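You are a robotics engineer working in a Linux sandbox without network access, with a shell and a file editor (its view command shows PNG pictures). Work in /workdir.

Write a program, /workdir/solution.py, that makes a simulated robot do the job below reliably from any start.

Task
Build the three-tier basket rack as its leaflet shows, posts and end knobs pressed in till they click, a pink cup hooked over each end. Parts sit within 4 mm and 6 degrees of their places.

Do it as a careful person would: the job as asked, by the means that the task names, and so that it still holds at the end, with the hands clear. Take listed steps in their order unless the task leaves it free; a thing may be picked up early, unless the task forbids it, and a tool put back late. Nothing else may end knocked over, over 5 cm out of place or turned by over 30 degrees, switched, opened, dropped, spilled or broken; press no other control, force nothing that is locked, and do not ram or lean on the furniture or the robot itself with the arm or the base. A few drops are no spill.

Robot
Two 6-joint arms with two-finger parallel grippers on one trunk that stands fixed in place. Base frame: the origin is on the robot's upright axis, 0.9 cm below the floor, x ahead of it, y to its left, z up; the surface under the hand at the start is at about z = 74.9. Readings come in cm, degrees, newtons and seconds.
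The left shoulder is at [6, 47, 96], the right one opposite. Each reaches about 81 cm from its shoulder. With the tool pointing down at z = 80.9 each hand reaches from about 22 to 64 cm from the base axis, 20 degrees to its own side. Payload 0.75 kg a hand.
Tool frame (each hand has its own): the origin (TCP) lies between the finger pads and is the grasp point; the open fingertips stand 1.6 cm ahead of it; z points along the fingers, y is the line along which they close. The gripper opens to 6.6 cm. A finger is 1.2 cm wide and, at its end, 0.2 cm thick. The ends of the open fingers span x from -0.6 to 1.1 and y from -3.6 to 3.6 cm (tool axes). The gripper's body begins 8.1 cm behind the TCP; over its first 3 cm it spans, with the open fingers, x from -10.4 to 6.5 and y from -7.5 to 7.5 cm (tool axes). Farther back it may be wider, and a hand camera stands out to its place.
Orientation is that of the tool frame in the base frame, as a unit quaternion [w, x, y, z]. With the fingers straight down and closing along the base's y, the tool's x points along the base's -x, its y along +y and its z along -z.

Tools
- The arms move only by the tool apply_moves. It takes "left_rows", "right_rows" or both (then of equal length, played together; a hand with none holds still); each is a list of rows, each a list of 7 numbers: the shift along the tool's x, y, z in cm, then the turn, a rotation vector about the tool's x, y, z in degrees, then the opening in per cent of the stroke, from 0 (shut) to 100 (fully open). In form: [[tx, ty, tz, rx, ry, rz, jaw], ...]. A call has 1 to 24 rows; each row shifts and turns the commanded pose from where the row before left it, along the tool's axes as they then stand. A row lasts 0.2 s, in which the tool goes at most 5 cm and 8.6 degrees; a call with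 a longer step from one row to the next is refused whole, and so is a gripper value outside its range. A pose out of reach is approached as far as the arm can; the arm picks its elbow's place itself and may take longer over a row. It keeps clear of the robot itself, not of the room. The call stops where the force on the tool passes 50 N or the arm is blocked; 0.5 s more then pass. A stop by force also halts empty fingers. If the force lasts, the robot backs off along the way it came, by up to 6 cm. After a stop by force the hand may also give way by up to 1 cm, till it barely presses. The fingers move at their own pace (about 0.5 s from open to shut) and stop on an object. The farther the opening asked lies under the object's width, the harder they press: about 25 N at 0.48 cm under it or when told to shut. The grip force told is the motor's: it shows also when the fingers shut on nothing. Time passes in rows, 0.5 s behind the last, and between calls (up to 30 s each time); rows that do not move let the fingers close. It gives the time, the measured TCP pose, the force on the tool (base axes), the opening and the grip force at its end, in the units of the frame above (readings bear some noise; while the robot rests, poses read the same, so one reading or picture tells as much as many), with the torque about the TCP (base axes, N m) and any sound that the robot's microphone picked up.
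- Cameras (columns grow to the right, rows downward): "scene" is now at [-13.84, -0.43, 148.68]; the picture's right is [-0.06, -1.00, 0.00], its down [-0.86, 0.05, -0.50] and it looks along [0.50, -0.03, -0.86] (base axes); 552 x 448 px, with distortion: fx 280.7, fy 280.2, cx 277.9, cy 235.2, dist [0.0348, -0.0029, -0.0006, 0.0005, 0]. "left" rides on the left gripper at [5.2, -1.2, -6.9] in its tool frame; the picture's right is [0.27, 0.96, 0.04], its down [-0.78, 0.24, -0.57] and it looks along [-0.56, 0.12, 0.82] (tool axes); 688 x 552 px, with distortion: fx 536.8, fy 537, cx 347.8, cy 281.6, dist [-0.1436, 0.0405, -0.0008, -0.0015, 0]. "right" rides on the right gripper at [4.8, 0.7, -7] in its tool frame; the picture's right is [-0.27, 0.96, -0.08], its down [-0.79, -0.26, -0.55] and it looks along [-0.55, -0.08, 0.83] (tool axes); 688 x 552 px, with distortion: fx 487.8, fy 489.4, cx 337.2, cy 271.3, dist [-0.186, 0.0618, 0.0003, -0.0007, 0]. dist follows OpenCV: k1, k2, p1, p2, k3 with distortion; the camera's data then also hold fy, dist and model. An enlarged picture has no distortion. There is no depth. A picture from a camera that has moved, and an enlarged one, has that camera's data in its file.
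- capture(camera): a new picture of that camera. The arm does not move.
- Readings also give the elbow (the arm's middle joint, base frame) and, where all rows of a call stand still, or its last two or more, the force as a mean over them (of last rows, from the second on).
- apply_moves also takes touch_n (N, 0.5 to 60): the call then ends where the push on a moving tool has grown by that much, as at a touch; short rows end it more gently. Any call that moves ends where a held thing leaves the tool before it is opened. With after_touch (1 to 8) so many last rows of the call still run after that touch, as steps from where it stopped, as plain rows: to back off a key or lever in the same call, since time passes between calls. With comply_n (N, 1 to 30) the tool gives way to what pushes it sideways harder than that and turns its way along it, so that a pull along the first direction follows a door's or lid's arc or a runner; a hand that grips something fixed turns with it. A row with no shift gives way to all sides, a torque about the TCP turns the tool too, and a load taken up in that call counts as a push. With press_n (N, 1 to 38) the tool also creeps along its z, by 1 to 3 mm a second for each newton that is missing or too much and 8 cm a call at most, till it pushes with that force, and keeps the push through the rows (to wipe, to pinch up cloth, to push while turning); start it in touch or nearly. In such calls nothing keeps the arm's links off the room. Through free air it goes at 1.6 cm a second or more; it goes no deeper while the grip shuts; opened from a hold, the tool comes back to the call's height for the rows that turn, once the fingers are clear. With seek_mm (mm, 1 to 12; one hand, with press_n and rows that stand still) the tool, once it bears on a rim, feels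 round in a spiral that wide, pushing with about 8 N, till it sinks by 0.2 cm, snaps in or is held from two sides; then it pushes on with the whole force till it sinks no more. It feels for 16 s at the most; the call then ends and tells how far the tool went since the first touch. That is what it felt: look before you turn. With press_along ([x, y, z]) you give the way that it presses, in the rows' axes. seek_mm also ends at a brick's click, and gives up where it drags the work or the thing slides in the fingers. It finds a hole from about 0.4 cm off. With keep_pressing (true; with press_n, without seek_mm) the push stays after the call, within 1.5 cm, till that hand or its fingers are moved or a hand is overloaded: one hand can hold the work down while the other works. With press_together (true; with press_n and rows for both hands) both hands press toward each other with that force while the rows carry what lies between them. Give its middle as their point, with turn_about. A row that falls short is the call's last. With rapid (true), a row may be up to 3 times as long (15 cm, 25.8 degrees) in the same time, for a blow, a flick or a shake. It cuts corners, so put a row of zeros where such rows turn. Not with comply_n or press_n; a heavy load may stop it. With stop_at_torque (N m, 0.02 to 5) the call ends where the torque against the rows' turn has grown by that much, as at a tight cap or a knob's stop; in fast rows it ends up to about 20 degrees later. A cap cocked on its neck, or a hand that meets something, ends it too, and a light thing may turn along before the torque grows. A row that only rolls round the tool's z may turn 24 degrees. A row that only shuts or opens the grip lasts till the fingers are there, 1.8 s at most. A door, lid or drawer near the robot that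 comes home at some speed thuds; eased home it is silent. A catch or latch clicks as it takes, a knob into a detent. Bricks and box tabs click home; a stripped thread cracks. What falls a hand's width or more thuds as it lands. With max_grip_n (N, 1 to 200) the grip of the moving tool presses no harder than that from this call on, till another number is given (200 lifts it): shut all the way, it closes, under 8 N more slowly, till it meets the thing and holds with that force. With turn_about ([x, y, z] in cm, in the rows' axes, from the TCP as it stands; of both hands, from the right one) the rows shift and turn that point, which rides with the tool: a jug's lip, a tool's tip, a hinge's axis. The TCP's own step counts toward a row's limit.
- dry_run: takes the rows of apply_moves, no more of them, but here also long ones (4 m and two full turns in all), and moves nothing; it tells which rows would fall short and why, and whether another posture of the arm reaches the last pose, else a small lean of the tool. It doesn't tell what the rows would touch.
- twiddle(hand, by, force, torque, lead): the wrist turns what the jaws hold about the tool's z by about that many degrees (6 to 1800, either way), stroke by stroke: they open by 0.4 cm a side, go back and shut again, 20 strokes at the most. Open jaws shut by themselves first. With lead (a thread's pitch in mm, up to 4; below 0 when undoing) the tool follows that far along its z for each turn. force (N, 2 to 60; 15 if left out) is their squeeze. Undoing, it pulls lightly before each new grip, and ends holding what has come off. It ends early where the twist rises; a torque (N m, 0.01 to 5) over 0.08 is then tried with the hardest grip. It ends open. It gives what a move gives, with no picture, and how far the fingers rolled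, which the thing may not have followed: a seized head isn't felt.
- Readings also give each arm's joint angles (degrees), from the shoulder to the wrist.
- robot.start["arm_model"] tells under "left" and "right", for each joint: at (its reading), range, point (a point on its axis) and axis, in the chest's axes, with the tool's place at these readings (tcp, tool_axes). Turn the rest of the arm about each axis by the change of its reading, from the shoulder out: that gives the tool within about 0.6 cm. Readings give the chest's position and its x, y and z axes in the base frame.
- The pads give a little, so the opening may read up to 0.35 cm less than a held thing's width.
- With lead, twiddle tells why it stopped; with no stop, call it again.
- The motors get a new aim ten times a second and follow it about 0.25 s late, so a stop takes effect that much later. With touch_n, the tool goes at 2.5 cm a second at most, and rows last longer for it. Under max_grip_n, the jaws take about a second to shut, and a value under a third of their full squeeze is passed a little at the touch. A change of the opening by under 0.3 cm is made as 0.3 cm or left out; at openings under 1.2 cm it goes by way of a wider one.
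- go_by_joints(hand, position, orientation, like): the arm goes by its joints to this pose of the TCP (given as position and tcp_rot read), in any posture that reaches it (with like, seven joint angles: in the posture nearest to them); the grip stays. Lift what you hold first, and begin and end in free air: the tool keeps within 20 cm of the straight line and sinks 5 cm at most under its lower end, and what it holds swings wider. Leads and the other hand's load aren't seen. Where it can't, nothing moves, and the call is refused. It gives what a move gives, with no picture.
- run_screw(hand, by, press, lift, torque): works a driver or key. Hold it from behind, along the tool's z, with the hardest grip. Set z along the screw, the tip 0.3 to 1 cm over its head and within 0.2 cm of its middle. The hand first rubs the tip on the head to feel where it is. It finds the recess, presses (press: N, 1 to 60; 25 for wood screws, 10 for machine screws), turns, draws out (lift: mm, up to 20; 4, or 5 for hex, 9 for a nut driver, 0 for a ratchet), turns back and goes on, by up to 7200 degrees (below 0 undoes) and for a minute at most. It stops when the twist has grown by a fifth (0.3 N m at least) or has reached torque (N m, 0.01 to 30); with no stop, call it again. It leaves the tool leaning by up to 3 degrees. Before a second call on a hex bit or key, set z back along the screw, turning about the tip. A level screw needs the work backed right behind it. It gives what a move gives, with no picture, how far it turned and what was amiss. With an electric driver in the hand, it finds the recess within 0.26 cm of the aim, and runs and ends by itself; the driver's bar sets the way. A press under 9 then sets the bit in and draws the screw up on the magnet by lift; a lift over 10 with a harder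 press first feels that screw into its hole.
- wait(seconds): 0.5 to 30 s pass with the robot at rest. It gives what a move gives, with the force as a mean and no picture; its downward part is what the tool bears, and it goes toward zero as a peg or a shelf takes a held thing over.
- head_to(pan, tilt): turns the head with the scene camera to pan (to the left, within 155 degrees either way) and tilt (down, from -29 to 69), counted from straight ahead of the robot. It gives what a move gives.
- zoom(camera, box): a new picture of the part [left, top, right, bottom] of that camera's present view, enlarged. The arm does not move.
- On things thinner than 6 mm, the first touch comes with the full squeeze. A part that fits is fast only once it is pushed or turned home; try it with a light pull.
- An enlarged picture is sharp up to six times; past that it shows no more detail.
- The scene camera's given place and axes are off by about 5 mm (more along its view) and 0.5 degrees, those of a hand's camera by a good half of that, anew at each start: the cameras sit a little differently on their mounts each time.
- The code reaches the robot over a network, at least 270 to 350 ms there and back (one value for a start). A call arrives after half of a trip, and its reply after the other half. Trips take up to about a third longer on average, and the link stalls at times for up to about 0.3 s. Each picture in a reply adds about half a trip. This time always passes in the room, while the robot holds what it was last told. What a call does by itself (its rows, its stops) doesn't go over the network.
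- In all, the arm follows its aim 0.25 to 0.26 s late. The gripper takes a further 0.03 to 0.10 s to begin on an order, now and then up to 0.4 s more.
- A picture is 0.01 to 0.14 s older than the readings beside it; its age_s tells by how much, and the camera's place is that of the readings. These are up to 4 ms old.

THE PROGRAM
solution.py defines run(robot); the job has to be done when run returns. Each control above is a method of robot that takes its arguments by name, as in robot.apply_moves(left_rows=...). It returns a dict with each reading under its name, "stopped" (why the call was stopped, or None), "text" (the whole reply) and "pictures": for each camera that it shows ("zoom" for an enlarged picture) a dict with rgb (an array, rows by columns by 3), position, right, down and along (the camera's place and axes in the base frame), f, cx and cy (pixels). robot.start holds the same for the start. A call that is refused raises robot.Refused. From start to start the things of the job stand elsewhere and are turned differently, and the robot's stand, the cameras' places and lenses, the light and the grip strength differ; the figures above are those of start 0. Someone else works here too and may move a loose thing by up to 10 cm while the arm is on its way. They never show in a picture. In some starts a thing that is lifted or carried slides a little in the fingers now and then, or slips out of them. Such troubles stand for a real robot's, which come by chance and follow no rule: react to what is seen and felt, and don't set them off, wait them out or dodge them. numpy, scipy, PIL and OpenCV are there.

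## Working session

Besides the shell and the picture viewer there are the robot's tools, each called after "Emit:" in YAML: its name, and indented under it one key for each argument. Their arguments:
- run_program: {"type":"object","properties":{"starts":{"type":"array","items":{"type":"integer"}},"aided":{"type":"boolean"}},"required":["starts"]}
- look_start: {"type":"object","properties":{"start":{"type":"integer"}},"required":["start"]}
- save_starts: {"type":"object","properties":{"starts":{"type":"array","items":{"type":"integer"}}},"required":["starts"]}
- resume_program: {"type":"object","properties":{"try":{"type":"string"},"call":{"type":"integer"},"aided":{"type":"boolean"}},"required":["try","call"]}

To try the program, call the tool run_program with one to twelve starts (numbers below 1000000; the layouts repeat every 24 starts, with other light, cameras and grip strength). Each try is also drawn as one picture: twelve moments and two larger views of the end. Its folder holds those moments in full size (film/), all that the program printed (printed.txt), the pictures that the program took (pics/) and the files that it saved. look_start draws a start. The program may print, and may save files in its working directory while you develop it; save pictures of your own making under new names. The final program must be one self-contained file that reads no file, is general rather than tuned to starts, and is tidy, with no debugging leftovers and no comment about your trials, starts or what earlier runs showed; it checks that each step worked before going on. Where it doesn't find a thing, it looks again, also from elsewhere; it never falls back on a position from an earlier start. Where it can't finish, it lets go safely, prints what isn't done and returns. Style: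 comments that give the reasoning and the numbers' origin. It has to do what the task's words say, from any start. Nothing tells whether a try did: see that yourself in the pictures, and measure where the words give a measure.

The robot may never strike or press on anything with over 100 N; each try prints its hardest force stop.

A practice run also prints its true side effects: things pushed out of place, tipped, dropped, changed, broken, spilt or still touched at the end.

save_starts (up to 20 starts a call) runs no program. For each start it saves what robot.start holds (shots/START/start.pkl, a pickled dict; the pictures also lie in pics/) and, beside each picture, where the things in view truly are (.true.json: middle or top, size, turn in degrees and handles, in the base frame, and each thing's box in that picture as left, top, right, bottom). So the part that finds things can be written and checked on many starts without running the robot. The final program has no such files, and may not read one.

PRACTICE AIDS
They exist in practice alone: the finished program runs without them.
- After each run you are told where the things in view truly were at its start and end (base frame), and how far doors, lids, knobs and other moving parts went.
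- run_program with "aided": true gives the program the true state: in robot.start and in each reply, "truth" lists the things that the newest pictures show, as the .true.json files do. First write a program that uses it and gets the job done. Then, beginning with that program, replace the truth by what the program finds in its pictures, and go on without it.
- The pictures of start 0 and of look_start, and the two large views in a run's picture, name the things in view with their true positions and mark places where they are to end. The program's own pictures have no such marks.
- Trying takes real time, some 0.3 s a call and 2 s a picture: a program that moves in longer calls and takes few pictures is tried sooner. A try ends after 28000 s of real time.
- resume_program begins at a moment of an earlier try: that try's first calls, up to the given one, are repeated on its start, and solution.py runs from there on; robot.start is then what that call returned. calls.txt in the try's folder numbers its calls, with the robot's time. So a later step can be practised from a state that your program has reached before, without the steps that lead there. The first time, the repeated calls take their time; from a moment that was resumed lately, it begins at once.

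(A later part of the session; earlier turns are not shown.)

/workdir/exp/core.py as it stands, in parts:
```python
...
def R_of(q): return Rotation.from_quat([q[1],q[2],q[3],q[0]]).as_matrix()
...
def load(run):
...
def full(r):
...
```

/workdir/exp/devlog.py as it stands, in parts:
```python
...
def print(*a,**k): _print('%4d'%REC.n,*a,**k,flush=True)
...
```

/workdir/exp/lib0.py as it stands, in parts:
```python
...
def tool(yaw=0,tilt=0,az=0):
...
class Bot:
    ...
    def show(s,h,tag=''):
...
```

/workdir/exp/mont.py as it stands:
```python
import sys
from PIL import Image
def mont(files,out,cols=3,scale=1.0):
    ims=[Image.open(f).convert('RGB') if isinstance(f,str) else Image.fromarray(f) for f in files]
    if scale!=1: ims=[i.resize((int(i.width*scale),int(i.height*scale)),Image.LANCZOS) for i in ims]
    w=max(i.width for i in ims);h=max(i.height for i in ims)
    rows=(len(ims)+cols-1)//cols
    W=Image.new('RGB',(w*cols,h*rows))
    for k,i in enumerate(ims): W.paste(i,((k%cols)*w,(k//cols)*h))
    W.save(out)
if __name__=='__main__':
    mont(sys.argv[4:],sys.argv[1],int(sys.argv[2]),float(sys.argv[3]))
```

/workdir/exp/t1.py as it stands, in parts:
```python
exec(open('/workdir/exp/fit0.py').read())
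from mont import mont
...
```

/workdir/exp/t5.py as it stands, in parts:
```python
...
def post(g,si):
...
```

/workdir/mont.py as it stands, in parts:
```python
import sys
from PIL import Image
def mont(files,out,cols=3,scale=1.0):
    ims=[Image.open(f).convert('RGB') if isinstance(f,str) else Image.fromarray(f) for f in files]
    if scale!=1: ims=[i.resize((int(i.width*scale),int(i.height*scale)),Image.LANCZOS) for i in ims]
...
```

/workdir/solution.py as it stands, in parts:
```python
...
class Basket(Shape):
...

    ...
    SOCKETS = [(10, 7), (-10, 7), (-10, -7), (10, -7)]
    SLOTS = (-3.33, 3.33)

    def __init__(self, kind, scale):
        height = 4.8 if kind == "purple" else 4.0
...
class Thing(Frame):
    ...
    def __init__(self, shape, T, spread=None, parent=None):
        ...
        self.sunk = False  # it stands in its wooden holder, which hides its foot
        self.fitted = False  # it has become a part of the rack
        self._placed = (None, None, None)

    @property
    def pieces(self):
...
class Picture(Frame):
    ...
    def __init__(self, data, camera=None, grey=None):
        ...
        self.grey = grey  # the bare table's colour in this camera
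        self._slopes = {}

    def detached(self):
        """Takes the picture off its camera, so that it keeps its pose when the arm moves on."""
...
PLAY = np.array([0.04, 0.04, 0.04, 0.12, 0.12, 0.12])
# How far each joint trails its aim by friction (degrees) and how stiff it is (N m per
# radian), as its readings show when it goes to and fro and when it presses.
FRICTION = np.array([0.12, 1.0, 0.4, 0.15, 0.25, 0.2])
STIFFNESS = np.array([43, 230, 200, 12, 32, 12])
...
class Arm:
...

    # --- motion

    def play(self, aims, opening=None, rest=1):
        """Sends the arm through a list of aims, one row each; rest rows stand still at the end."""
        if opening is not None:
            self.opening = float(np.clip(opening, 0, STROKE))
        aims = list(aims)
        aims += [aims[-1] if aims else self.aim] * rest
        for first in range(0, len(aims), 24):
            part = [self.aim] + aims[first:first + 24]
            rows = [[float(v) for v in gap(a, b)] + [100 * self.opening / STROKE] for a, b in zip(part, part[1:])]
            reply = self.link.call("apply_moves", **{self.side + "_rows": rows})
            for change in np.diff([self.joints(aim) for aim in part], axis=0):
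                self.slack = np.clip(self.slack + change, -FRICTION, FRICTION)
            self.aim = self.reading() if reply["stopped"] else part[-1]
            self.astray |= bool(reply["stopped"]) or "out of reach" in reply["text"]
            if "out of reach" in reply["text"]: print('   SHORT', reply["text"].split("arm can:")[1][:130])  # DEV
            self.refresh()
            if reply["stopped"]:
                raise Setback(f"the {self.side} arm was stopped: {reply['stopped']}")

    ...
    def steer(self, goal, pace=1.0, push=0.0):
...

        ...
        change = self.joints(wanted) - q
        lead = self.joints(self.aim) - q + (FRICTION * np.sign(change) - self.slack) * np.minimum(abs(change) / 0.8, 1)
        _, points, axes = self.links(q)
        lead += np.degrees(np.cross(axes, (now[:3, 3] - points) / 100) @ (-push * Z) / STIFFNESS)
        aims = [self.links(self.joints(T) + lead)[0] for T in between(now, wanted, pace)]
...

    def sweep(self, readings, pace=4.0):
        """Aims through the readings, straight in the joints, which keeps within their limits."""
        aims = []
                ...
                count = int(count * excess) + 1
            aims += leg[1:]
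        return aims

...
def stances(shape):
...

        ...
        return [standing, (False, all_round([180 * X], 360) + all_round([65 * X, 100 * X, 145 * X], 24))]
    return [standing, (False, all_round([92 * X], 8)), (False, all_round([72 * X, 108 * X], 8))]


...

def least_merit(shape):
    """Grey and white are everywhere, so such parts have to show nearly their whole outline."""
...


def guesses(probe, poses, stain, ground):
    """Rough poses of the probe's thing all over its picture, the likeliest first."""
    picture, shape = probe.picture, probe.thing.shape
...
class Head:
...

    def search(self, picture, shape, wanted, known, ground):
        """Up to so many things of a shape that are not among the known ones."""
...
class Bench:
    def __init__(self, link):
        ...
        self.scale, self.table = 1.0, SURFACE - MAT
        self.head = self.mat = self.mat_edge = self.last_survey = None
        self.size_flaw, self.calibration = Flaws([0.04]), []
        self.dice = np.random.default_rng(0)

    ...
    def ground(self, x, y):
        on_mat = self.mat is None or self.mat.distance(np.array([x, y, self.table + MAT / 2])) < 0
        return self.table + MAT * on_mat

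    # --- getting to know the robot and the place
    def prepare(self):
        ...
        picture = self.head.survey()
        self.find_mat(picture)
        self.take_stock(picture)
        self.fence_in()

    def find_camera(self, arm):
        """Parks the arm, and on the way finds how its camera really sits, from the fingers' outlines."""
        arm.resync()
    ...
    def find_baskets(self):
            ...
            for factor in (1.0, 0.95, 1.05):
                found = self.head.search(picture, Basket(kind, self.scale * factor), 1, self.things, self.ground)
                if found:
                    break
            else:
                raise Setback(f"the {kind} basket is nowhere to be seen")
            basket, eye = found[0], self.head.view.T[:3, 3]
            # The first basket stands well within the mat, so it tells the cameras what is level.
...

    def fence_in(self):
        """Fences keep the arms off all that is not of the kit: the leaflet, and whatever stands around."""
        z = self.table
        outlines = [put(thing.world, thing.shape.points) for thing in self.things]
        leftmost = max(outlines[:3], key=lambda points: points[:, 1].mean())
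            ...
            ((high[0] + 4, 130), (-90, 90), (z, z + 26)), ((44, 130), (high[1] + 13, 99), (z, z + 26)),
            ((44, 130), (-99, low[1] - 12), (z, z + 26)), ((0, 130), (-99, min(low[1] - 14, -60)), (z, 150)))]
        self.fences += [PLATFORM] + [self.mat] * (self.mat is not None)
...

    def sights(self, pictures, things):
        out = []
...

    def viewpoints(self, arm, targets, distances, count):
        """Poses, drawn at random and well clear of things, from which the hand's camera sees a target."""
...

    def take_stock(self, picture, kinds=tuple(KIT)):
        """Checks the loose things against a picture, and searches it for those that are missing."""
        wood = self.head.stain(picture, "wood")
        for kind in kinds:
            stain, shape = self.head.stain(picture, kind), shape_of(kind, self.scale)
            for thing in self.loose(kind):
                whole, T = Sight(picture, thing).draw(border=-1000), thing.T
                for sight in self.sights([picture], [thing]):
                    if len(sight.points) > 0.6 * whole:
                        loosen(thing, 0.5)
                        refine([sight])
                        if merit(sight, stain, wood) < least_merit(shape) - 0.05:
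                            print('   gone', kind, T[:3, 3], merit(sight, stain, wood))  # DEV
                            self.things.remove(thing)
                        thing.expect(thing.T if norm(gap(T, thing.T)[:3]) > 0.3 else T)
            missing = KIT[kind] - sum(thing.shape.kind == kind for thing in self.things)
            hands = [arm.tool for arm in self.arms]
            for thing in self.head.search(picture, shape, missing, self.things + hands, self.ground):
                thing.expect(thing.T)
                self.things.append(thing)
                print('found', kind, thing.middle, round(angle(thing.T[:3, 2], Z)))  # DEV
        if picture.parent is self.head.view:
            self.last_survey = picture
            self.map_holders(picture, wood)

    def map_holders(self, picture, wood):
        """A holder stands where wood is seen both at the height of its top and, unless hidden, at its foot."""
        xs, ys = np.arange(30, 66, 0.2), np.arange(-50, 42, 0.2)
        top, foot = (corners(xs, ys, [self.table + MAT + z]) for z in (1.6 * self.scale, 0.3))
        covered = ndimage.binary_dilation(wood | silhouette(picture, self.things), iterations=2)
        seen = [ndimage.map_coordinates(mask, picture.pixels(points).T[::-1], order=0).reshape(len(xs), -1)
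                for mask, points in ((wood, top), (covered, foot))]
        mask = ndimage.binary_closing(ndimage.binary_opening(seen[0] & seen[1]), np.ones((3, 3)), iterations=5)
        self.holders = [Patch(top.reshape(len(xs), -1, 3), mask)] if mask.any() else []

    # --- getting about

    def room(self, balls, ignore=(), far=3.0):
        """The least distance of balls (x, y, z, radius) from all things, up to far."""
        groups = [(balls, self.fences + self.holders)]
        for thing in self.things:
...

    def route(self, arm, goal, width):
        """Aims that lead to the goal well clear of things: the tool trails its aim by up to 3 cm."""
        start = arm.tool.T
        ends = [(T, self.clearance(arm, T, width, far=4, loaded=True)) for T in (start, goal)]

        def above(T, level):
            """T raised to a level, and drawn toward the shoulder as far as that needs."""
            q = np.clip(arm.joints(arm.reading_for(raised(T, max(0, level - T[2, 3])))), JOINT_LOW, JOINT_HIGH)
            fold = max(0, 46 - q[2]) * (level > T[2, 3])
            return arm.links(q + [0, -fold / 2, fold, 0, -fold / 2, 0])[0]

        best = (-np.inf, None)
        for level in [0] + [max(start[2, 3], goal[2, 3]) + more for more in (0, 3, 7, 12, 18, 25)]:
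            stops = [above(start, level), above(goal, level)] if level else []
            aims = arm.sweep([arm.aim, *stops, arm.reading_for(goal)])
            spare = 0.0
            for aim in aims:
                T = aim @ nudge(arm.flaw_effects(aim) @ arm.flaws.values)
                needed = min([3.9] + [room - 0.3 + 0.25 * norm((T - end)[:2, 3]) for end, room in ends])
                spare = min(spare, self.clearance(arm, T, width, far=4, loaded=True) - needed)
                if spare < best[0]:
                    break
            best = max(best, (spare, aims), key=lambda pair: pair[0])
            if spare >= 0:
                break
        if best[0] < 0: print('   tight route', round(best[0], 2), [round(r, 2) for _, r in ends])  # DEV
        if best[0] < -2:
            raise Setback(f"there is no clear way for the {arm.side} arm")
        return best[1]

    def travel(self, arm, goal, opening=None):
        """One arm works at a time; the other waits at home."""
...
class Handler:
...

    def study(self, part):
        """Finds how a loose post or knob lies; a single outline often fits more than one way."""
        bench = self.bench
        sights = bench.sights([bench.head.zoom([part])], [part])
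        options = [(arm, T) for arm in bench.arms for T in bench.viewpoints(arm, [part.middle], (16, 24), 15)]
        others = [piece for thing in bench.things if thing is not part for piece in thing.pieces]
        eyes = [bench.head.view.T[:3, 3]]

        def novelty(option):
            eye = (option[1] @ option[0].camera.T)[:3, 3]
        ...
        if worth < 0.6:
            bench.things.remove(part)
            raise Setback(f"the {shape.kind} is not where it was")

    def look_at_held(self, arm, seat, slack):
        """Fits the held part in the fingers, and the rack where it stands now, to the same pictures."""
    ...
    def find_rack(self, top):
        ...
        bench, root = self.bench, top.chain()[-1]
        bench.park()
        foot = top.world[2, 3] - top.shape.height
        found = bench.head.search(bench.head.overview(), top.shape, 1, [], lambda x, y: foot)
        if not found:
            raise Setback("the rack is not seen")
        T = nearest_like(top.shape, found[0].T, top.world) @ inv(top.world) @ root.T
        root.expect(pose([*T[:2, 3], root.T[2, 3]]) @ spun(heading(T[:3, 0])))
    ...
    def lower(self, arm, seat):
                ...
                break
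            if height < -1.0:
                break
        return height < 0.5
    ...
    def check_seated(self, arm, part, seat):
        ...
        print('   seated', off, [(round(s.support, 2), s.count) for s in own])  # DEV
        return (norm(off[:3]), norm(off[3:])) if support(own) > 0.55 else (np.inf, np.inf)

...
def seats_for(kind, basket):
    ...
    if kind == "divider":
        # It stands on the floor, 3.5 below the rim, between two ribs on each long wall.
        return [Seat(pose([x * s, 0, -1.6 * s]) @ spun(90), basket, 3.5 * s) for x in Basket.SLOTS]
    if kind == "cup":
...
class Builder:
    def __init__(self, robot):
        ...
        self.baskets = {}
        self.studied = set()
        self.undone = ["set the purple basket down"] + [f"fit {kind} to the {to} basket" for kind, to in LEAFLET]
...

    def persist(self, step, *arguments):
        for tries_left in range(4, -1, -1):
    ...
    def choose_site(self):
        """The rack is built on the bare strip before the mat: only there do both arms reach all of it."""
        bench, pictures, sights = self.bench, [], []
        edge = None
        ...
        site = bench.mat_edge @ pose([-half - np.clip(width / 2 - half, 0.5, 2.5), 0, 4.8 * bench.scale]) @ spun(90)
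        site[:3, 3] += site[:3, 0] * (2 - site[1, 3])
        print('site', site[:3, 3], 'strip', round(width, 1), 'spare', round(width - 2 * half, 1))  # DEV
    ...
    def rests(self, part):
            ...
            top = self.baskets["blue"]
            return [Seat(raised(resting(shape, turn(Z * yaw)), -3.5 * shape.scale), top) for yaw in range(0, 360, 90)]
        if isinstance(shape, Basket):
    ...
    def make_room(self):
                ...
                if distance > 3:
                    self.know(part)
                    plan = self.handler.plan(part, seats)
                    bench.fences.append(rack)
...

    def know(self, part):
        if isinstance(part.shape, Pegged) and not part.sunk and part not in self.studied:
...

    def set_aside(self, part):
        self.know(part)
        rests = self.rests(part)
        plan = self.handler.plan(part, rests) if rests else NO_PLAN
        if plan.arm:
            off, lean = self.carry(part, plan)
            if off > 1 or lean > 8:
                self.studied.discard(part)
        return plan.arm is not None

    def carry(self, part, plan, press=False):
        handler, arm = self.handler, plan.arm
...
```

View /tmp/m.png

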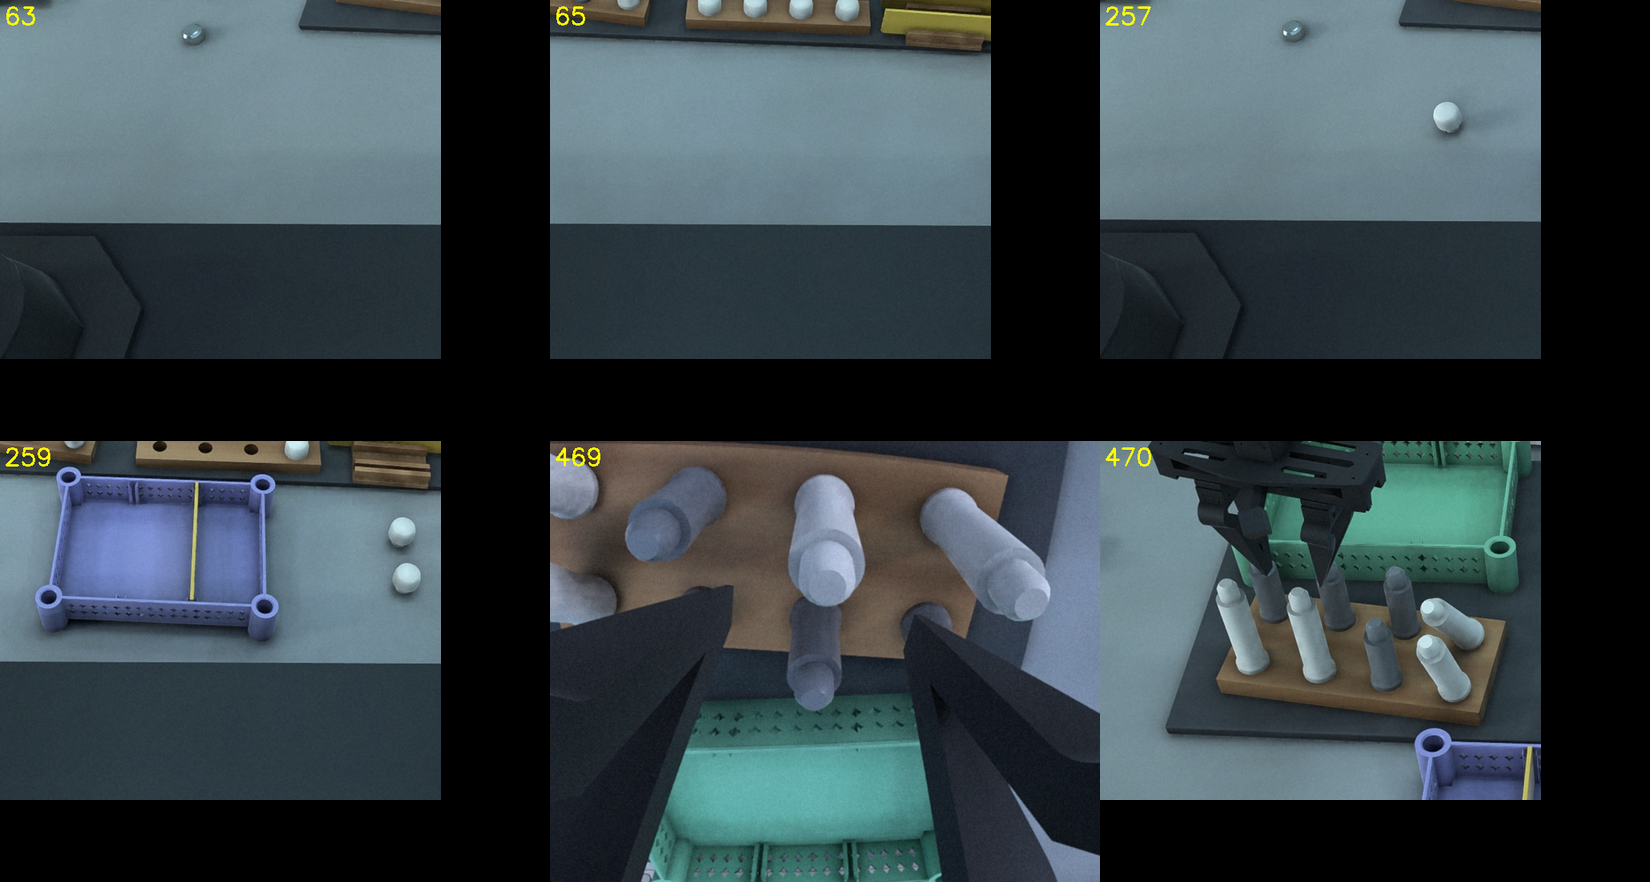

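```bash
cd /workdir && cat > exp/t17.py <<'EOF'
from core import *
rec=load('/workdir/runs/013_start2')
class Rb: start=full(rec[0][2])
link=Link(Rb); arms={s:Arm(link,s) for s in('left','right')}
rows=[]
for n,(name,kw,r) in enumerate(rec):
    if 'left_position' not in r: continue
    link.state=r
    if name=='go_by_joints':
        a=arms[kw['hand']]; a.aim=pose(kw['position'],R_of(kw['orientation'])); a.q=a.joints(a.reading())
    if name=='apply_moves':
        s='left' if 'left_rows' in kw else 'right'; a=arms[s]; qs=[a.joints(a.aim)]
        for row in kw[s+'_rows']: a.aim=a.aim@nudge(np.array(row[:6])); qs.append(a.joints(a.aim))
        q=a.joints(a.reading()); T,pts,ax=a.links(q)
        d=qs[-1]-qs[max(0,len(qs)-4)]
        rows.append(np.r_[n,norm((T[:3,3]-a.shoulder)[:2]),norm((T[:3,3]-pts[2])[:2]),qs[-1]-q,q-a.q,d,a.lead,a.force[2]]); a.q=q
        if 157<=n<=161: print(n,a.reading()[:3,3],a.aim[:3,3],len(kw[s+'_rows']))
        if n==161:
            for qq in qs: print('   ',a.links(qq)[0][:3,3],a.links(qq)[0][:3,2])
R=np.array(rows)
for j,name in enumerate('waist shoulder elbow roll pitch twist'.split()):
  for sg in(1,-1):
    m=(R[:,9+j]*sg>1.5)&(R[:,15+j]*sg>.5)
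    if m.sum()<4: continue
    x=R[m,1] if j!=2 else R[m,2]; y=R[m,3+j]; p=np.polyfit(x,y,1)
    print(name,sg,m.sum(),np.percentile(y,[0,10,50,90,100]),'fit',p.round(3),np.polyval(p,[x.min(),x.max()]),x.min().round(),x.max().round(),(y-np.polyval(p,x)).std().round(2))
EOF
python3 exp/t17.py
```

```text
157 [ 58.46 -14.91  78.23] [ 58.9  -14.82  79.15] 2
158 [ 58.47 -14.92  78.23] [ 58.9  -14.82  79.15] 3
159 [ 58.21 -15.24  79.08] [ 59.18 -14.6   83.36] 7
160 [ 58.47 -15.01  85.41] [ 59.13 -14.54  89.66] 8
161 [31.74 -8.69 81.9 ] [31.69 -8.55 82.31] 13
    [ 59.13 -14.54  89.66] [ 0.45 -0.02 -0.89]
    [ 58.43 -15.07  92.4 ] [ 0.4  -0.07 -0.91]
    [ 55.29 -13.01  92.61] [ 0.4  -0.07 -0.91]
    [ 52.01 -11.3   92.77] [ 0.4  -0.07 -0.92]
    [48.63 -9.96 92.89] [ 0.4  -0.07 -0.91]
    [45.19 -8.98 92.96] [ 0.4  -0.07 -0.91]
    [41.73 -8.37 92.98] [ 0.41 -0.07 -0.91]
    [38.29 -8.12 92.94] [ 0.41 -0.06 -0.91]
    [34.93 -8.24 92.85] [ 0.42 -0.06 -0.91]
    [31.66 -8.7  92.69] [ 0.43 -0.05 -0.9 ]
    [31.9  -8.43 89.24] [ 0.43 -0.05 -0.9 ]
    [31.91 -8.38 85.77] [ 0.43 -0.05 -0.9 ]
    [31.69 -8.55 82.31] [ 0.43 -0.05 -0.9 ]
    [31.69 -8.55 82.31] [ 0.43 -0.05 -0.9 ]
waist 1 40 [-0.05  0.04  0.16  0.33  0.67] fit [-0.    0.33] [0.25 0.11] 23.0 67.0 0.12
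waist -1 37 [-1.16 -0.27 -0.15 -0.01  0.07] fit [-0.   -0.07] [-0.12 -0.21] 22.0 66.0 0.19
shoulder 1 60 [-1.04 -0.64 -0.32  0.03  2.12] fit [-0.01  0.  ] [-0.18 -0.35] 35.0 67.0 0.41
shoulder -1 83 [-3.71 -3.09 -2.36 -1.2  -0.83] fit [-0.04 -0.32] [-1.33 -3.12] 22.0 62.0 0.32
elbow 1 66 [-0.38 -0.18  0.17  0.56  0.76] fit [-0.01  0.32] [0.24 0.11] 15.0 41.0 0.26
elbow -1 63 [-1.53 -1.15 -0.65 -0.13  0.88] fit [ 0.01 -0.88] [-0.71 -0.51] 20.0 42.0 0.45
roll 1 36 [-0.74  0.05  0.18  0.51  0.75] fit [ 0.01 -0.12] [0.03 0.31] 22.0 65.0 0.26
roll -1 31 [-0.72 -0.56 -0.19 -0.02  0.19] fit [-0.   -0.12] [-0.18 -0.29] 22.0 67.0 0.21
pitch 1 94 [-0.81 -0.38  0.01  0.32  0.61] fit [-0.    0.06] [ 0.01 -0.08] 22.0 65.0 0.29
pitch -1 86 [-1.39 -0.73 -0.37  0.01  0.22] fit [ 0.   -0.45] [-0.4  -0.36] 35.0 67.0 0.29
twist 1 48 [-0.28 -0.09  0.27  0.62  0.9 ] fit [0.  0.1] [0.17 0.3 ] 22.0 67.0 0.28
twist -1 60 [-0.66 -0.46 -0.17  0.19  0.57] fit [-0.   -0.03] [-0.09 -0.2 ] 22.0 65.0 0.26
```

```bash
cd /workdir && head -5 runs/013_start2/calls.txt; tail -2 runs/013_start2/calls.txt; ls runs/003_start0/pics | head -20; cat runs/013_start2/printed.txt | tail -5 | cut -c1-600
```

```text
1 1.1 s go_by_joints
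2 1.4 s capture
3 3.5 s apply_moves
4 3.9 s capture
5 5.9 s apply_moves
569 1011.8 s capture
570 1012.6 s zoom
000_left.json
000_left.png
000_right.json
000_right.png
000_scene.json
000_scene.png
003_scene.json
003_scene.png
004_zoom.json
004_zoom.png
005_zoom.json
005_zoom.png
006_zoom.json
006_zoom.png
007_zoom.json
007_zoom.png
008_zoom.json
008_zoom.png
009_zoom.json
009_zoom.png
 green basket; fit short post to the green basket; fit blue to the green basket; fit knob to the blue basket; fit cup to the blue basket.
 570 real 820 cpu 114
```

```bash
cd /workdir && python3 mont.py /tmp/m.png 2 1.3 runs/003_start0/pics/004_zoom.png runs/003_start0/pics/005_zoom.png
```

```text
(no output)
```

View /tmp/m.png

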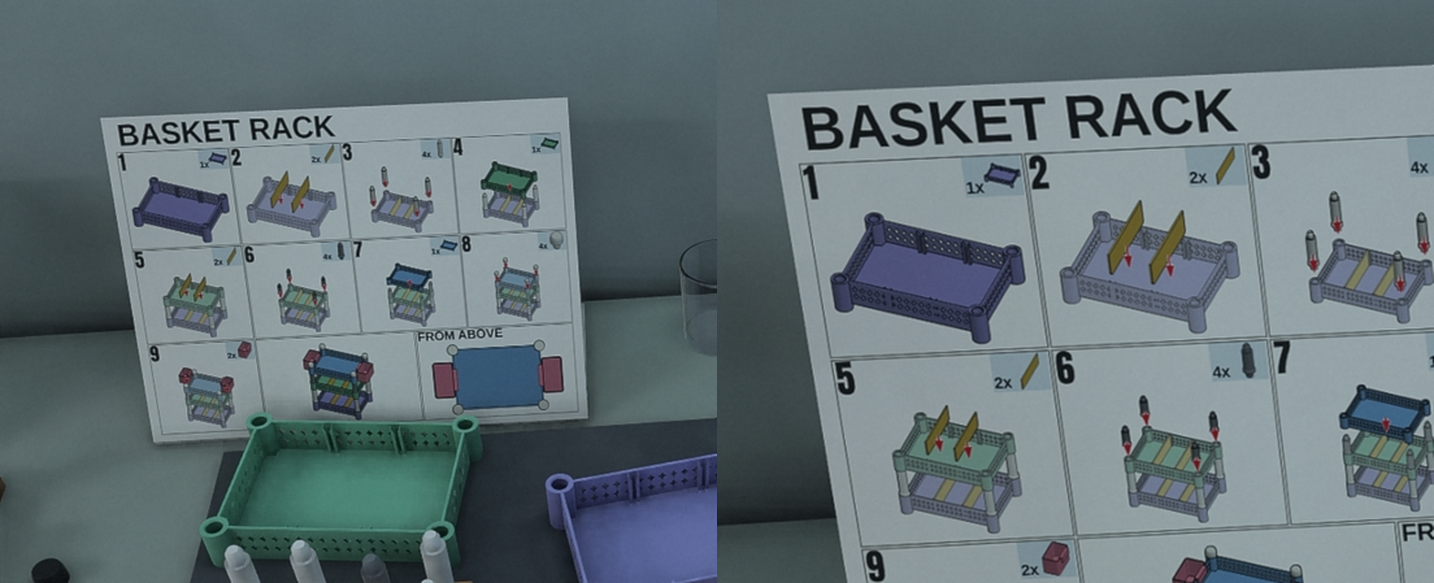

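```bash
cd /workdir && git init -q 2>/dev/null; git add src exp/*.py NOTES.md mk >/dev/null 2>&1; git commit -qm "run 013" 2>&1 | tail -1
cat > exp/ed.py <<'EOF'
def sub(f,a,b,count=1):
    import glob
    p=glob.glob('/workdir/src/%s*'%f)[0]; s=open(p).read()
    assert s.count(a)>=1,('missing',f,a[:70])
    assert count!=1 or s.count(a)==1,('ambiguous',f,a[:70])
    open(p,'w').write(s.replace(a,b))
def cut(f,a,b,new=''):
    """replace from the start of a up to (not including) b; b=None: to the end"""
    import glob
    p=glob.glob('/workdir/src/%s*'%f)[0]; s=open(p).read()
    assert s.count(a)==1,('start',f,a[:70],s.count(a))
    i=s.index(a); j=len(s) if b is None else s.index(b,i+1)
    open(p,'w').write(s[:i]+new+s[j:])
EOF
cat > /tmp/p.py <<'EOF'
import sys; sys.path.insert(0,'/workdir/exp')
from ed import *
# --- vision
sub('30','''        self.fitted = False  # it has become a part of the rack
''','''        self.fitted = False  # it has become a part of the rack
        self.clicked = False
        self.origin = None  # the seat that it was taken from
''')
sub('30','''        self._slopes = {}

''','''        self.hands = None  # the robot's hands, where they were when it was taken
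        self._slopes = {}

''')
# --- arm
sub('40','''# How far each joint trails its aim by friction (degrees) and how stiff it is (N m per
# radian), as its readings show when it goes to and fro and when it presses.
FRICTION = np.array([0.12, 1.0, 0.4, 0.15, 0.25, 0.2])''','''# How far each joint trails its aim by friction (degrees, at 50 cm of reach) and how stiff
# it is (N m per radian), as its readings show when it goes to and fro and when it presses.
FRICTION = np.array([0.12, 1.05, 0.4, 0.15, 0.2, 0.2])''')
sub('40','''    # --- motion

''','''    # --- motion

    def friction(self):
        """The shoulder's friction grows with the lever of the arm's weight."""
        return FRICTION * [1, norm((self.aim[:3, 3] - self.shoulder)[:2]) / 50, 1, 1, 1, 1]

    def trail(self, aims):
        """The poses that the tool takes on its way through the aims, rather too low than too high.

        Joints that lift the arm trail by their friction and sag by as much again.
        """
        q = self.joints(self.reading())
        for aim in aims:
            wanted, reach = self.joints(aim), norm((aim[:3, 3] - self.shoulder)[:2])
            q = np.clip(q, wanted, wanted + [0, 0.5 + reach / 20, 1.2, 0, 0.8, 0])
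            reading = self.links(q)[0]
            yield reading @ nudge(self.flaw_effects(reading) @ self.flaws.values)

''')
sub('40','np.clip(self.slack + change, -FRICTION, FRICTION)','np.clip(self.slack + change, -self.friction(), self.friction())')
sub('40','''        lead = self.joints(self.aim) - q + (FRICTION * np.sign(change) - self.slack) * np.minimum(abs(change) / 0.8, 1)
''','''        lead = self.joints(self.aim) - q
        lead += (self.friction() * np.sign(change) - self.slack) * np.minimum(abs(change) / 0.8, 1)
''')
sub('40','''        """Aims through the readings, straight in the joints, which keeps within their limits."""''','''        """Aims through the readings, straight in the joints; a halt at each keeps the tool from cutting corners."""''')
sub('40','''            aims += leg[1:]
''','''            aims += leg[not aims:]
''')
# --- finding
sub('45','''    return [standing, (False, all_round([92 * X], 8)), (False, all_round([72 * X, 108 * X], 8))]''',
'''    return [standing, (False, all_round([92 * X], 8)),
            (False, all_round([15 * X], 30) + all_round([32 * X], 15) + all_round([72 * X, 108 * X], 8))]''')
cut('45','def least_merit','def guesses','''def fair_merit(thing):
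    """Grey and white are everywhere, so out of their holders such parts have to show nearly their whole outline."""
    return 0.55 if thing.shape.tint is not None else 0.68 if thing.sunk else 0.78


''')
sub('45','''    """Rough poses of the probe's thing all over its picture, the likeliest first."""''','''    """Rough poses of the probe's thing all over the place of work, the likeliest first."""''')
cut('45','    def search(self',None,'''    def search(self, picture, shape, known, ground):
        """Offers what looks like a thing of that shape, the likeliest first, each with its merit.

        known is asked anew after each offer for the things that are accounted for.
        """
        colour, wood = self.stain(picture, shape.kind), self.stain(picture, "wood")
        offered, trials = [], {}

        def unexplained():
            return colour & ~silhouette(picture, [t for t in known() if not isinstance(t.shape, Basket)])

        def judge(things):
            stain = unexplained()
            twins = offered + [t.middle for t in known() if t.shape.kind == shape.kind]
            for thing in things:
                thing.T = thing.prior.copy()
                sight = Sight(picture, thing, known())
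                refine([sight], (8, 5, 3, 2.5))
                new = all(norm(thing.middle - middle) > 1.2 for middle in twins)
                trials[thing] = merit(sight, stain, wood) if new else 0.0

        def offers(allowance):
            while trials:
                best = max(trials, key=lambda t: trials[t] - fair_merit(t))
                if trials[best] < fair_merit(best) - allowance:
                    return
                offered.append(best.middle)
                print('   ?', shape.kind, round(trials[best], 2), best.middle, round(angle(best.T[:3, 2], Z)))  # DEV
                yield best, trials.pop(best)
                judge([t for t in trials if trials[t] > 0.3 and norm(t.middle - offered[-1]) < 2 * shape.radius])

        for sunk, poses in stances(shape):
            probe, count = Sight(picture, Thing(shape, pose())), None
            probe.thing.sunk = sunk
            # A cell gives one guess for each pose, so another pass may find a neighbour.
            while count != len(offered):
                count = len(offered)
                things = [Thing(shape, T) for T in guesses(probe, poses, unexplained(), ground)[:40]]
                for thing in things:
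                    thing.sunk = sunk
                    loosen(thing, 1.0)
                judge(things)
                yield from offers(0.0)
        yield from offers(0.2 if shape.tint is None else 0.1)


''')
# --- bench
sub('50','''        on_mat = self.mat is None or self.mat.distance(np.array([x, y, self.table + MAT / 2])) < 0
        return self.table + MAT * on_mat
''','''        """The height at which a thing would rest: on the table, the mat or a basket's floor."""
        on_mat = self.mat is None or self.mat.distance(np.array([x, y, self.table + MAT / 2])) < 0
        floors = [t.world[2, 3] - Basket.DEPTH * self.scale for t in self.things if isinstance(t.shape, Basket)
                  and (abs(put(inv(t.world), [x, y, t.world[2, 3]]))[:2] < t.shape.sockets[0, :2]).all()]
        return max(floors + [self.table + MAT * on_mat])

    def within_work(self, point):
        """Parts lie on the mat, before it or close beside it; what lies farther out belongs to other work."""
        x, y, _ = put(inv(self.mat_edge), point)
        ends = put(inv(self.mat_edge), self.mat.points)[:, 1]
        return x < 38 and ends.min() - 14 < y < ends.max() + 9
''')
sub('50','''        self.take_stock(picture)
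        self.fence_in()
''','''        self.find_table_edge()
        self.take_stock(picture)
        self.fence_in()
''')
sub('50','self.head = self.mat = self.mat_edge = self.last_survey = None','self.head = self.mat = self.mat_edge = self.table_edge = None')
sub('50','''                found = self.head.search(picture, Basket(kind, self.scale * factor), 1, self.things, self.ground)
                if found:
                    break
''','''                offers = self.head.search(picture, Basket(kind, self.scale * factor), lambda: self.things, self.ground)
                basket, worth = next(offers, (None, 0))
                if worth > 0.55:
                    break
''')
sub('50','basket, eye = found[0], self.head.view.T[:3, 3]','eye = self.head.view.T[:3, 3]')
sub('50','''    def fence_in(self):''','''    def find_table_edge(self):
        """The platform hides the table's front edge from the scene camera, so the hands look for it."""
        for arm in self.arms:
            self.travel(arm, pose([25, 12 * arm.sign, 98], turn(-90 * arm.sign * Z) @ DOWN), STROKE)
            picture = arm.picture()
            uv = picture.pixels(corners(range(23, 33), range(-20, 21), [self.table]))
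            arm.grey = np.median(picture.colours(uv[picture.shows(uv) & (uv[:, 1] < 0.3 * picture.size[1])]), axis=0)
            if self.table_edge is None:
                self.table_edge = self.find_verge([picture], 19, 36)
        if self.table_edge is None:
            raise Setback("the table's front edge is not to be seen")

    def fence_in(self):''')
sub('50','outlines = [put(thing.world, thing.shape.points) for thing in self.things]','outlines = [put(t.world, t.shape.points) for t in self.things if t.shape.tint is not None or t.sunk]')
sub('50','((44, 130), (-99, low[1] - 12), (z, z + 26))','((48, 130), (-99, min(low[1] - 9, -49)), (z, z + 26))')
cut('50','    def sights(self','    def viewpoints','''    def screens(self, picture):
        """All that may hide a thing in the picture; first asked for before the arms move on."""
        if picture.hands is None:
            hands = [arm.tool for arm in self.arms] + [a.body for a in self.arms if a.camera not in picture.chain()]
            picture.hands = [Thing(hand.shape, hand.world) for hand in hands]
        return self.things + picture.hands

    def sights(self, pictures, things):
        out = [Sight(picture, thing, self.screens(picture)) for picture in pictures for thing in things]
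        return [sight for sight in out if sight.draw() >= 10]

    def look_from(self, arm, T):
        self.travel(arm, T, STROKE)
        picture = arm.picture()
        self.screens(picture)
        return picture.detached()

''')
cut('50','    def take_stock','    def map_holders','''    def take_stock(self, picture, kinds=tuple(KIT)):
        """Checks the loose things against a picture, and searches it for those that are missing."""
        wood, known = self.head.stain(picture, "wood"), functools.partial(self.screens, picture)
        for thing in self.loose(*kinds):
            whole, T = Sight(picture, thing).draw(border=-1000), thing.T
            for sight in self.sights([picture], [thing]):
                if len(sight.points) > 0.6 * whole:
                    loosen(thing, 0.5)
                    refine([sight])
                    if merit(sight, self.head.stain(picture, thing.shape.kind), wood) < fair_merit(thing) - 0.15:
                        self.lose(thing)
                    thing.expect(thing.T if norm(gap(T, thing.T)[:3]) > 0.3 else T)
        # What is plain to see is taken first, so that it is known when a hand goes to look at the rest.
        doubtful = {}
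        for kind in filter(self.missing, kinds):
            offers = (offer for offer in self.head.search(picture, shape_of(kind, self.scale), known, self.ground)
                      if self.within_work(offer[0].middle))
            for thing, worth in offers:
                if worth < max(fair_merit(thing), 0.6) or thing.shape.tint is None and not thing.sunk:
                    doubtful[kind] = itertools.chain([(thing, worth)], offers)
                    break
                self.admit(thing)
                if not self.missing(kind):
                    break
        if picture.parent is self.head.view:
            self.map_holders(picture, wood)
        for kind, offers in doubtful.items():
            for thing, _ in itertools.islice(offers, self.missing(kind) + 2):
                if self.study(thing, picture):
                    self.admit(thing)
                if not self.missing(kind):
                    break

    def missing(self, kind):
        return KIT[kind] - sum(thing.shape.kind == kind for thing in self.things)

    def admit(self, thing):
        thing.expect(thing.T)
        self.things.append(thing)

    def lose(self, thing):
        print('   lost', thing.shape.kind, thing.middle)  # DEV
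        self.things.remove(thing)
        self.last_loss = thing.middle

    def study(self, thing, first):
        """Looks at a doubtful thing from two more sides; tells whether it is there, and finds how it lies."""
        middle, shape, eyes = thing.middle, thing.shape, [first.world[:3, 3]]
        # Parts that are still missing may stand anywhere, as tall as a long post.
        options = [(arm, T) for arm in self.arms for T in self.viewpoints(arm, [middle], (20, 28), 20)
                   if T[2, 3] > self.table + 16]
        pieces = [piece for other in self.things for piece in other.pieces]
        pictures = [first]

        def novelty(option):
            eye = (option[1] @ option[0].camera.T)[:3, 3]
            points = put(thing.T, shape.cloud[::5])
            seen = 1 - hidden(pieces, eye, points + unit(eye - points), 0.3).mean()
            return seen ** 2 * min(angle(eye - middle, other - middle) for other in eyes)

        for _ in range(2 if options else 0):
            arm, T = max(options, key=novelty)
            options = [option for option in options if option[0] is arm]
            pictures.append(self.look_from(arm, T))
            eyes.append(pictures[-1].T[:3, 3])
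        sights = [Sight(picture, thing, self.screens(picture)) for picture in pictures]
        # One outline tells neither which end is which, nor whether the thing lies on another.
        turns = [thing.T[:3, :3]] + [thing.T[:3, :3] @ turn(180 * X)] * (isinstance(shape, Pegged) and not thing.sunk)
        if shape.kind == "knob" and not thing.sunk:
            turns += [np.eye(3)] + [T[:3, :3] for T in stances(shape)[1][1][::2]]
        best = (0.0, thing.T)
        for nearer in (0, 1.8, -1.2, 3.6):
            for R in turns:
                thing.expect(pose(middle + nearer * unit(eyes[0] - middle) - R @ shape.middle, R))
                loosen(thing, 0.7)
                locate(sights, 1.5, tries=2)
                best = max(best, (support(sights), thing.T), key=lambda fit: fit[0])
            if best[0] > 0.75:
                break
        thing.expect(best[1])
        print('studied', thing.middle, round(angle(thing.T[:3, 2], Z)), round(heading(thing.T[:3, 2])), round(best[0], 2), nearer, len(pictures))  # DEV
        return best[0] > 0.66 and len(pictures) > 1

    def look_around(self):
        """Takes stock with the scene camera, and searches with the hands' cameras for what that does not show."""
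        self.park()
        self.take_stock(self.head.survey())
        spots = corners((29, 45, 60), (-36, -18, 0, 16, 32), [self.table + MAT])
        for spot in sorted(spots, key=lambda spot: norm(spot - self.last_loss)):
            kinds = list(filter(self.missing, KIT))
            arm = self.arms[int(spot[1] < 0)]
            poses = self.viewpoints(arm, [spot], (32, 44), 25) if kinds else []
            if poses:
                steepest = max(poses, key=lambda T: unit((T @ arm.camera.T)[:3, 3] - spot)[2])
                self.take_stock(self.look_from(arm, steepest), kinds)

''')
sub('50','''        self.dice = np''','''        self.last_loss = np.array([45, 10, SURFACE])
        self.dice = np''')
sub('50','''        self.find_mat(picture)
''','''        self.screens(picture)
        self.find_mat(picture)
''') if False else None
cut('50','    def route(self','    def travel','''    def route(self, arm, goal, width):
        """Aims that lead to the goal 4 cm clear of things, but for where the way begins and ends."""
        start = arm.tool.T
        ends = [(T, self.clearance(arm, T, width, far=4, loaded=True)) for T in (start, goal)]

        def above(T, level):
            """T raised to a level, and drawn toward the shoulder as far as that needs."""
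            q = np.clip(arm.joints(arm.reading_for(raised(T, level - T[2, 3]))), JOINT_LOW, JOINT_HIGH)
            fold = max(0, 46 - q[2])
            return arm.links(q + [0, -fold / 2, fold, 0, -fold / 2, 0])[0]

        best = (-np.inf, None)
        for level in [0] + [max(arm.aim[2, 3], goal[2, 3]) + more for more in (0, 4, 8, 12, 17, 23, 30)]:
            stops = [above(start, level), above(goal, level)] if level else []
            aims = arm.sweep([arm.aim, *stops, arm.reading_for(goal)])
            spare = 0.0
            for T in arm.trail(aims):
                needed = min([3.9] + [room - 0.7 + 0.4 * max(0, norm((T - end)[:2, 3]) - 2) for end, room in ends])
                spare = min(spare, self.clearance(arm, T, width, far=4, loaded=True) - needed)
                if spare < best[0]:
                    break
            best = max(best, (spare, aims), key=lambda pair: pair[0])
            if spare >= 0:
                break
        if best[0] < 0: print('   tight route', round(best[0], 2), [round(r, 2) for _, r in ends])  # DEV
        if best[0] < -2:
            raise Setback(f"there is no clear way for the {arm.side} arm")
        return best[1]

''')
sub('20','''    SLOTS = (-3.33, 3.33)
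''','''    SLOTS = (-3.33, 3.33)
    DEPTH = 3.65
''')
# --- handling
cut('60','    def study(self','    def look_at_held')
sub('60','''                bench.things.remove(part)
''','''                bench.lose(part)
''')
sub('60','''        found = bench.head.search(bench.head.overview(), top.shape, 1, [], lambda x, y: foot)
        if not found:
            raise Setback("the rack is not seen")
        T = nearest_like(top.shape, found[0].T, top.world)''','''        found, _ = next(bench.head.search(bench.head.overview(), top.shape, list, lambda x, y: foot), (None, 0))
        if not found:
            raise Setback("the rack is not seen")
        T = nearest_like(top.shape, found.T, top.world)''')
sub('60','''            if height < -1.0:
                break''','''            # Dividers and cups drop the last millimetre by themselves; pushing them would only shift the rack.
            if height < (0.12 if isinstance(arm.held.shape, (Divider, Cup)) else -1.0):
                break''')
sub('60','''        return (norm(off[:3]), norm(off[3:])) if''','''        # Both cameras look down and tell heights least well, and no part can lie below its seat.
        off[2] = max(off[2], 0)
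        return (norm(off[:3]), norm(off[3:])) if''')
# --- building
sub('70','''        # It stands on the floor, 3.5 below the rim, between two ribs on each long wall.
        return [Seat(pose([x * s, 0, -1.6 * s]) @ spun(90), basket, 3.5 * s) for x in Basket.SLOTS]''','''        # It stands on the floor, between two ribs on each long wall.
        depth = Basket.DEPTH * s
        return [Seat(pose([x * s, 0, 1.9 * s - depth]) @ spun(90), basket, depth) for x in Basket.SLOTS]''')
cut('70','        self.studied = set()','    def persist','''        self.steps = [("purple", None)] + LEAFLET
        self.seats = []

    def build(self):
        self.bench.prepare()
        self.site = self.choose_site()
        self.assemble()

    def assemble(self):
        while self.steps:
            kind, to = self.steps[0]
            if to is None:
                self.persist(self.make_room)
                self.persist(self.set_base)
                self.persist(self.make_room)
            else:
                self.seats = self.seats or seats_for(kind, self.baskets[to])
                self.persist(self.fit, kind, self.seats)
            if not self.seats:
                self.steps.pop(0)
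        self.bench.park()

''')
sub('70','''                    bench.things.remove(part)
''','''                    bench.lose(part)
''')
sub('70','''        bench.park()
        bench.take_stock(bench.head.survey())
''','''        bench.look_around()
''')
cut('70','        bench, pictures, sights = self.bench, [], []','        site[:3, 3] +=','''        bench = self.bench
        half = 8.25 * bench.scale
        width = -put(inv(bench.mat_edge), bench.table_edge[:3, 3])[0]
        # Room goes to the mat's side, where the hands work, once the feet stand 2 cm from the table's edge.
        behind = max(0.5, width / 2 - half, width - 2 * half - 2)
        site = bench.mat_edge @ pose([-half - behind, 0, 4.8 * bench.scale]) @ spun(90)
''')
sub('70','-3.5 * shape.scale), top)','-Basket.DEPTH * shape.scale), top)')
sub('70','''                    self.know(part)
                    plan''','''                    plan''')
cut('70','    def know(self','    def carry','''    def set_aside(self, part):
        rests = self.rests(part)
        plan = self.handler.plan(part, rests) if rests else NO_PLAN
        if plan.arm:
            off, lean = self.carry(part, plan)
            if off > 1 or lean > 8:
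                self.bench.lose(part)
                self.bench.look_around()
        return plan.arm is not None

''')
sub('70','''            self.know(part)
''','')
sub('50','''        self.take_stock(picture)
        self.fence_in()
''','''        self.take_stock(picture)
        self.fence_in()
        if any(map(self.missing, KIT)):
            self.look_around()
''')
EOF
python3 /tmp/p.py
cat > exp/devlog.py <<'EOF'


# ---- dev only: record all calls, checkpoints
import pickle as _pk, traceback as _tb, time as _tm, io as _io, os as _os
class _Rec:
    def __init__(s,robot):
        s._r=robot; s.start=robot.start; s.Refused=robot.Refused; s.f=open('rec.pkl','wb'); s.n=0; s.dump('start',{},robot.start)
    def dump(s,name,kw,r):
        d=dict(r)
        if d.get('pictures'):
            d['pictures']={k:{**p,'rgb':cv2.imencode('.png',p['rgb'],[cv2.IMWRITE_PNG_COMPRESSION,1])[1]} for k,p in d['pictures'].items()}
        _pk.dump((name,kw,d),s.f); s.f.flush()
    def __getattr__(s,name):
        def f(**kw):
            s.n+=1
            try: r=getattr(s._r,name)(**kw)
            except s.Refused as e:
                s.dump(name,kw,{'refused':str(e)}); print('   REFUSED',name,str(e)[:200]); raise
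            if r.get('heard') and r['heard']!='snap': print('   HEARD',r['heard'])
            s.dump(name,kw,r); return r
        return f
class _P(_pk.Pickler):
    def persistent_id(s,o):
        if isinstance(o,type) and globals().get(o.__name__) is o: return ('g',o.__name__)
        if o is REC: return ('g','REC')
        if o is PLATFORM: return ('g','PLATFORM')
        if isinstance(o,np.ndarray) and o.size>1e5 and o.dtype!=np.float64: return ('none',)
class _U(_pk.Unpickler):
    def persistent_load(s,p): return globals()[p[1]] if p[0]=='g' else None
def _ck(b):
    with open('ck.pkl','ab') as f:
        buf=_io.BytesIO(); _P(buf).dump(b); _pk.dump((REC.n,buf.getvalue()),f)
def _hook(name):
    old=getattr(Builder,name)
    def new(self,*a,**k):
        _ck(self); return old(self,*a,**k)
    setattr(Builder,name,new)
_run=run; _print=print
def print(*a,**k): _print('%4d'%REC.n,*a,**k,flush=True)
def run(robot):
    global REC
    np.set_printoptions(precision=2,suppress=True,linewidth=200,legacy='1.25')
    REC=_Rec(robot); t0=_tm.time()
    import sys
    out=sys.stdout; sys.stdout=open('log.txt','w')
    for name in ('fit','make_room','set_base','recover'): _hook(name)
    try:
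        if '_STATE' in globals():
            import base64,zlib
            b=_U(_io.BytesIO(zlib.decompress(base64.b64decode(_STATE)))).load()
            try: globals().get('resumed',Builder.assemble)(b); print('resumed run done')
            except Setback as e: print('Given up',e)
        else: _run(REC)
    except Exception: _tb.print_exc(file=sys.stdout); _print('CRASH',file=out)
    finally:
        try: REC.zoom(camera='scene',box=[196,160,356,300])
        except Exception: pass
        print('real',round(_tm.time()-t0),'cpu',round(_tm.process_time()))
        sys.stdout.close(); sys.stdout=out; _print(open('log.txt').read()[-120:])
EOF
cat > exp/res.py <<'EOF'
"""res.py run [call] : list checkpoints / append the state at a checkpoint to solution.py"""
import sys,glob,pickle,base64,zlib
run=sorted(glob.glob('/workdir/runs/%s*'%sys.argv[1]))[-1]; f=open(run+'/ck.pkl','rb'); cks={}
while True:
    try: n,b=pickle.load(f); cks[n]=b
    except EOFError: break
if len(sys.argv)<3: print(list(cks))
else: open('/workdir/solution.py','a').write('\n_STATE=%r\n'%base64.b64encode(zlib.compress(cks[int(sys.argv[2])])))
EOF
./mk && echo ok
```

```text
bash: line 141: git: command not found
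ok
```

```bash
cd /workdir && mkdir -p bak && cp -r src bak/src_014
sed -i 's/Not done: {.; ..join(builder.undone)}\./Not done: {builder.steps}./' src/70_building.py; tail -8 src/70_building.py; ./mk; python3 -m pyflakes solution.py 2>&1 | head
```

```text
def run(robot):
    builder = Builder(robot)
    try:
        builder.build()
        print("The rack is built.")
    except Setback as setback:
        print(f"Given up, since {setback}. Not done: {builder.steps}.")
python3.13: No module named pyflakes
```

```bash
cd /workdir && cat > exp/lint.py <<'EOF'
"""crude lint: undefined globals, unused top-level names/methods/attributes, unknown attributes, long lines"""
import ast,sys,builtins,symtable,re,glob
src=''.join(open(f).read() for f in sorted(glob.glob('/workdir/src/*.py')))
if len(sys.argv)>1: src=open(sys.argv[1]).read()
top=symtable.symtable(src,'s','exec'); defined={s.get_name() for s in top.get_symbols() if s.is_assigned() or s.is_imported() or s.is_namespace()}
def walk(t):
    for s in t.get_symbols():
        n=s.get_name()
        if s.is_global() and n not in defined and not hasattr(builtins,n): print('undefined',n,'in',t.get_name())
    for c in t.get_children(): walk(c)
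walk(top)
tree=ast.parse(src)
for f in ast.walk(tree):
    if isinstance(f,ast.FunctionDef):
        st={n.id for n in ast.walk(f) if isinstance(n,ast.Name) and isinstance(n.ctx,ast.Store)}|{a.arg for a in f.args.args}
        ld={n.id for n in ast.walk(f) if isinstance(n,ast.Name) and isinstance(n.ctx,ast.Load)}
        for n in st-ld-{'_','self'}: print('unused local',n,'in',f.name)
loads={n.attr for n in ast.walk(tree) if isinstance(n,ast.Attribute) and isinstance(n.ctx,ast.Load)}|{n.id for n in ast.walk(tree) if isinstance(n,ast.Name) and isinstance(n.ctx,ast.Load)}
stores={n.attr for n in ast.walk(tree) if isinstance(n,ast.Attribute) and isinstance(n.ctx,ast.Store)}|{n.name for n in ast.walk(tree) if isinstance(n,(ast.FunctionDef,ast.ClassDef))}|defined
cls={t.id for c in ast.walk(tree) if isinstance(c,ast.ClassDef) for a in c.body if isinstance(a,ast.Assign) for x in a.targets for t in ast.walk(x) if isinstance(t,ast.Name)}
for n in sorted((stores|cls)-loads-{'run','__init__'}): print('never used',n)
for n in ast.walk(tree):
    if isinstance(n,ast.Attribute) and n.attr not in stores|cls:
        b=n.value.id if isinstance(n.value,ast.Name) else n.value.attr if isinstance(n.value,ast.Attribute) else ''
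        if b in('self','bench','handler','arm','part','thing','shape','seat','head','picture','sight','builder','link','tool','held'): print('unknown attr',b,n.attr,n.lineno)
for i,l in enumerate(src.split('\n')):
    if len(l)>120 and not l.endswith('# DEV'): print('long',i+1,l[:60])
EOF
python3 exp/lint.py
```

```text
unused local lean in set_base
never used wrap
long 2083             return [Seat(raised(resting(shape, turn(Z * yaw)
long 2112                 future += [Thing(shape_of(earlier, bench.sca
```

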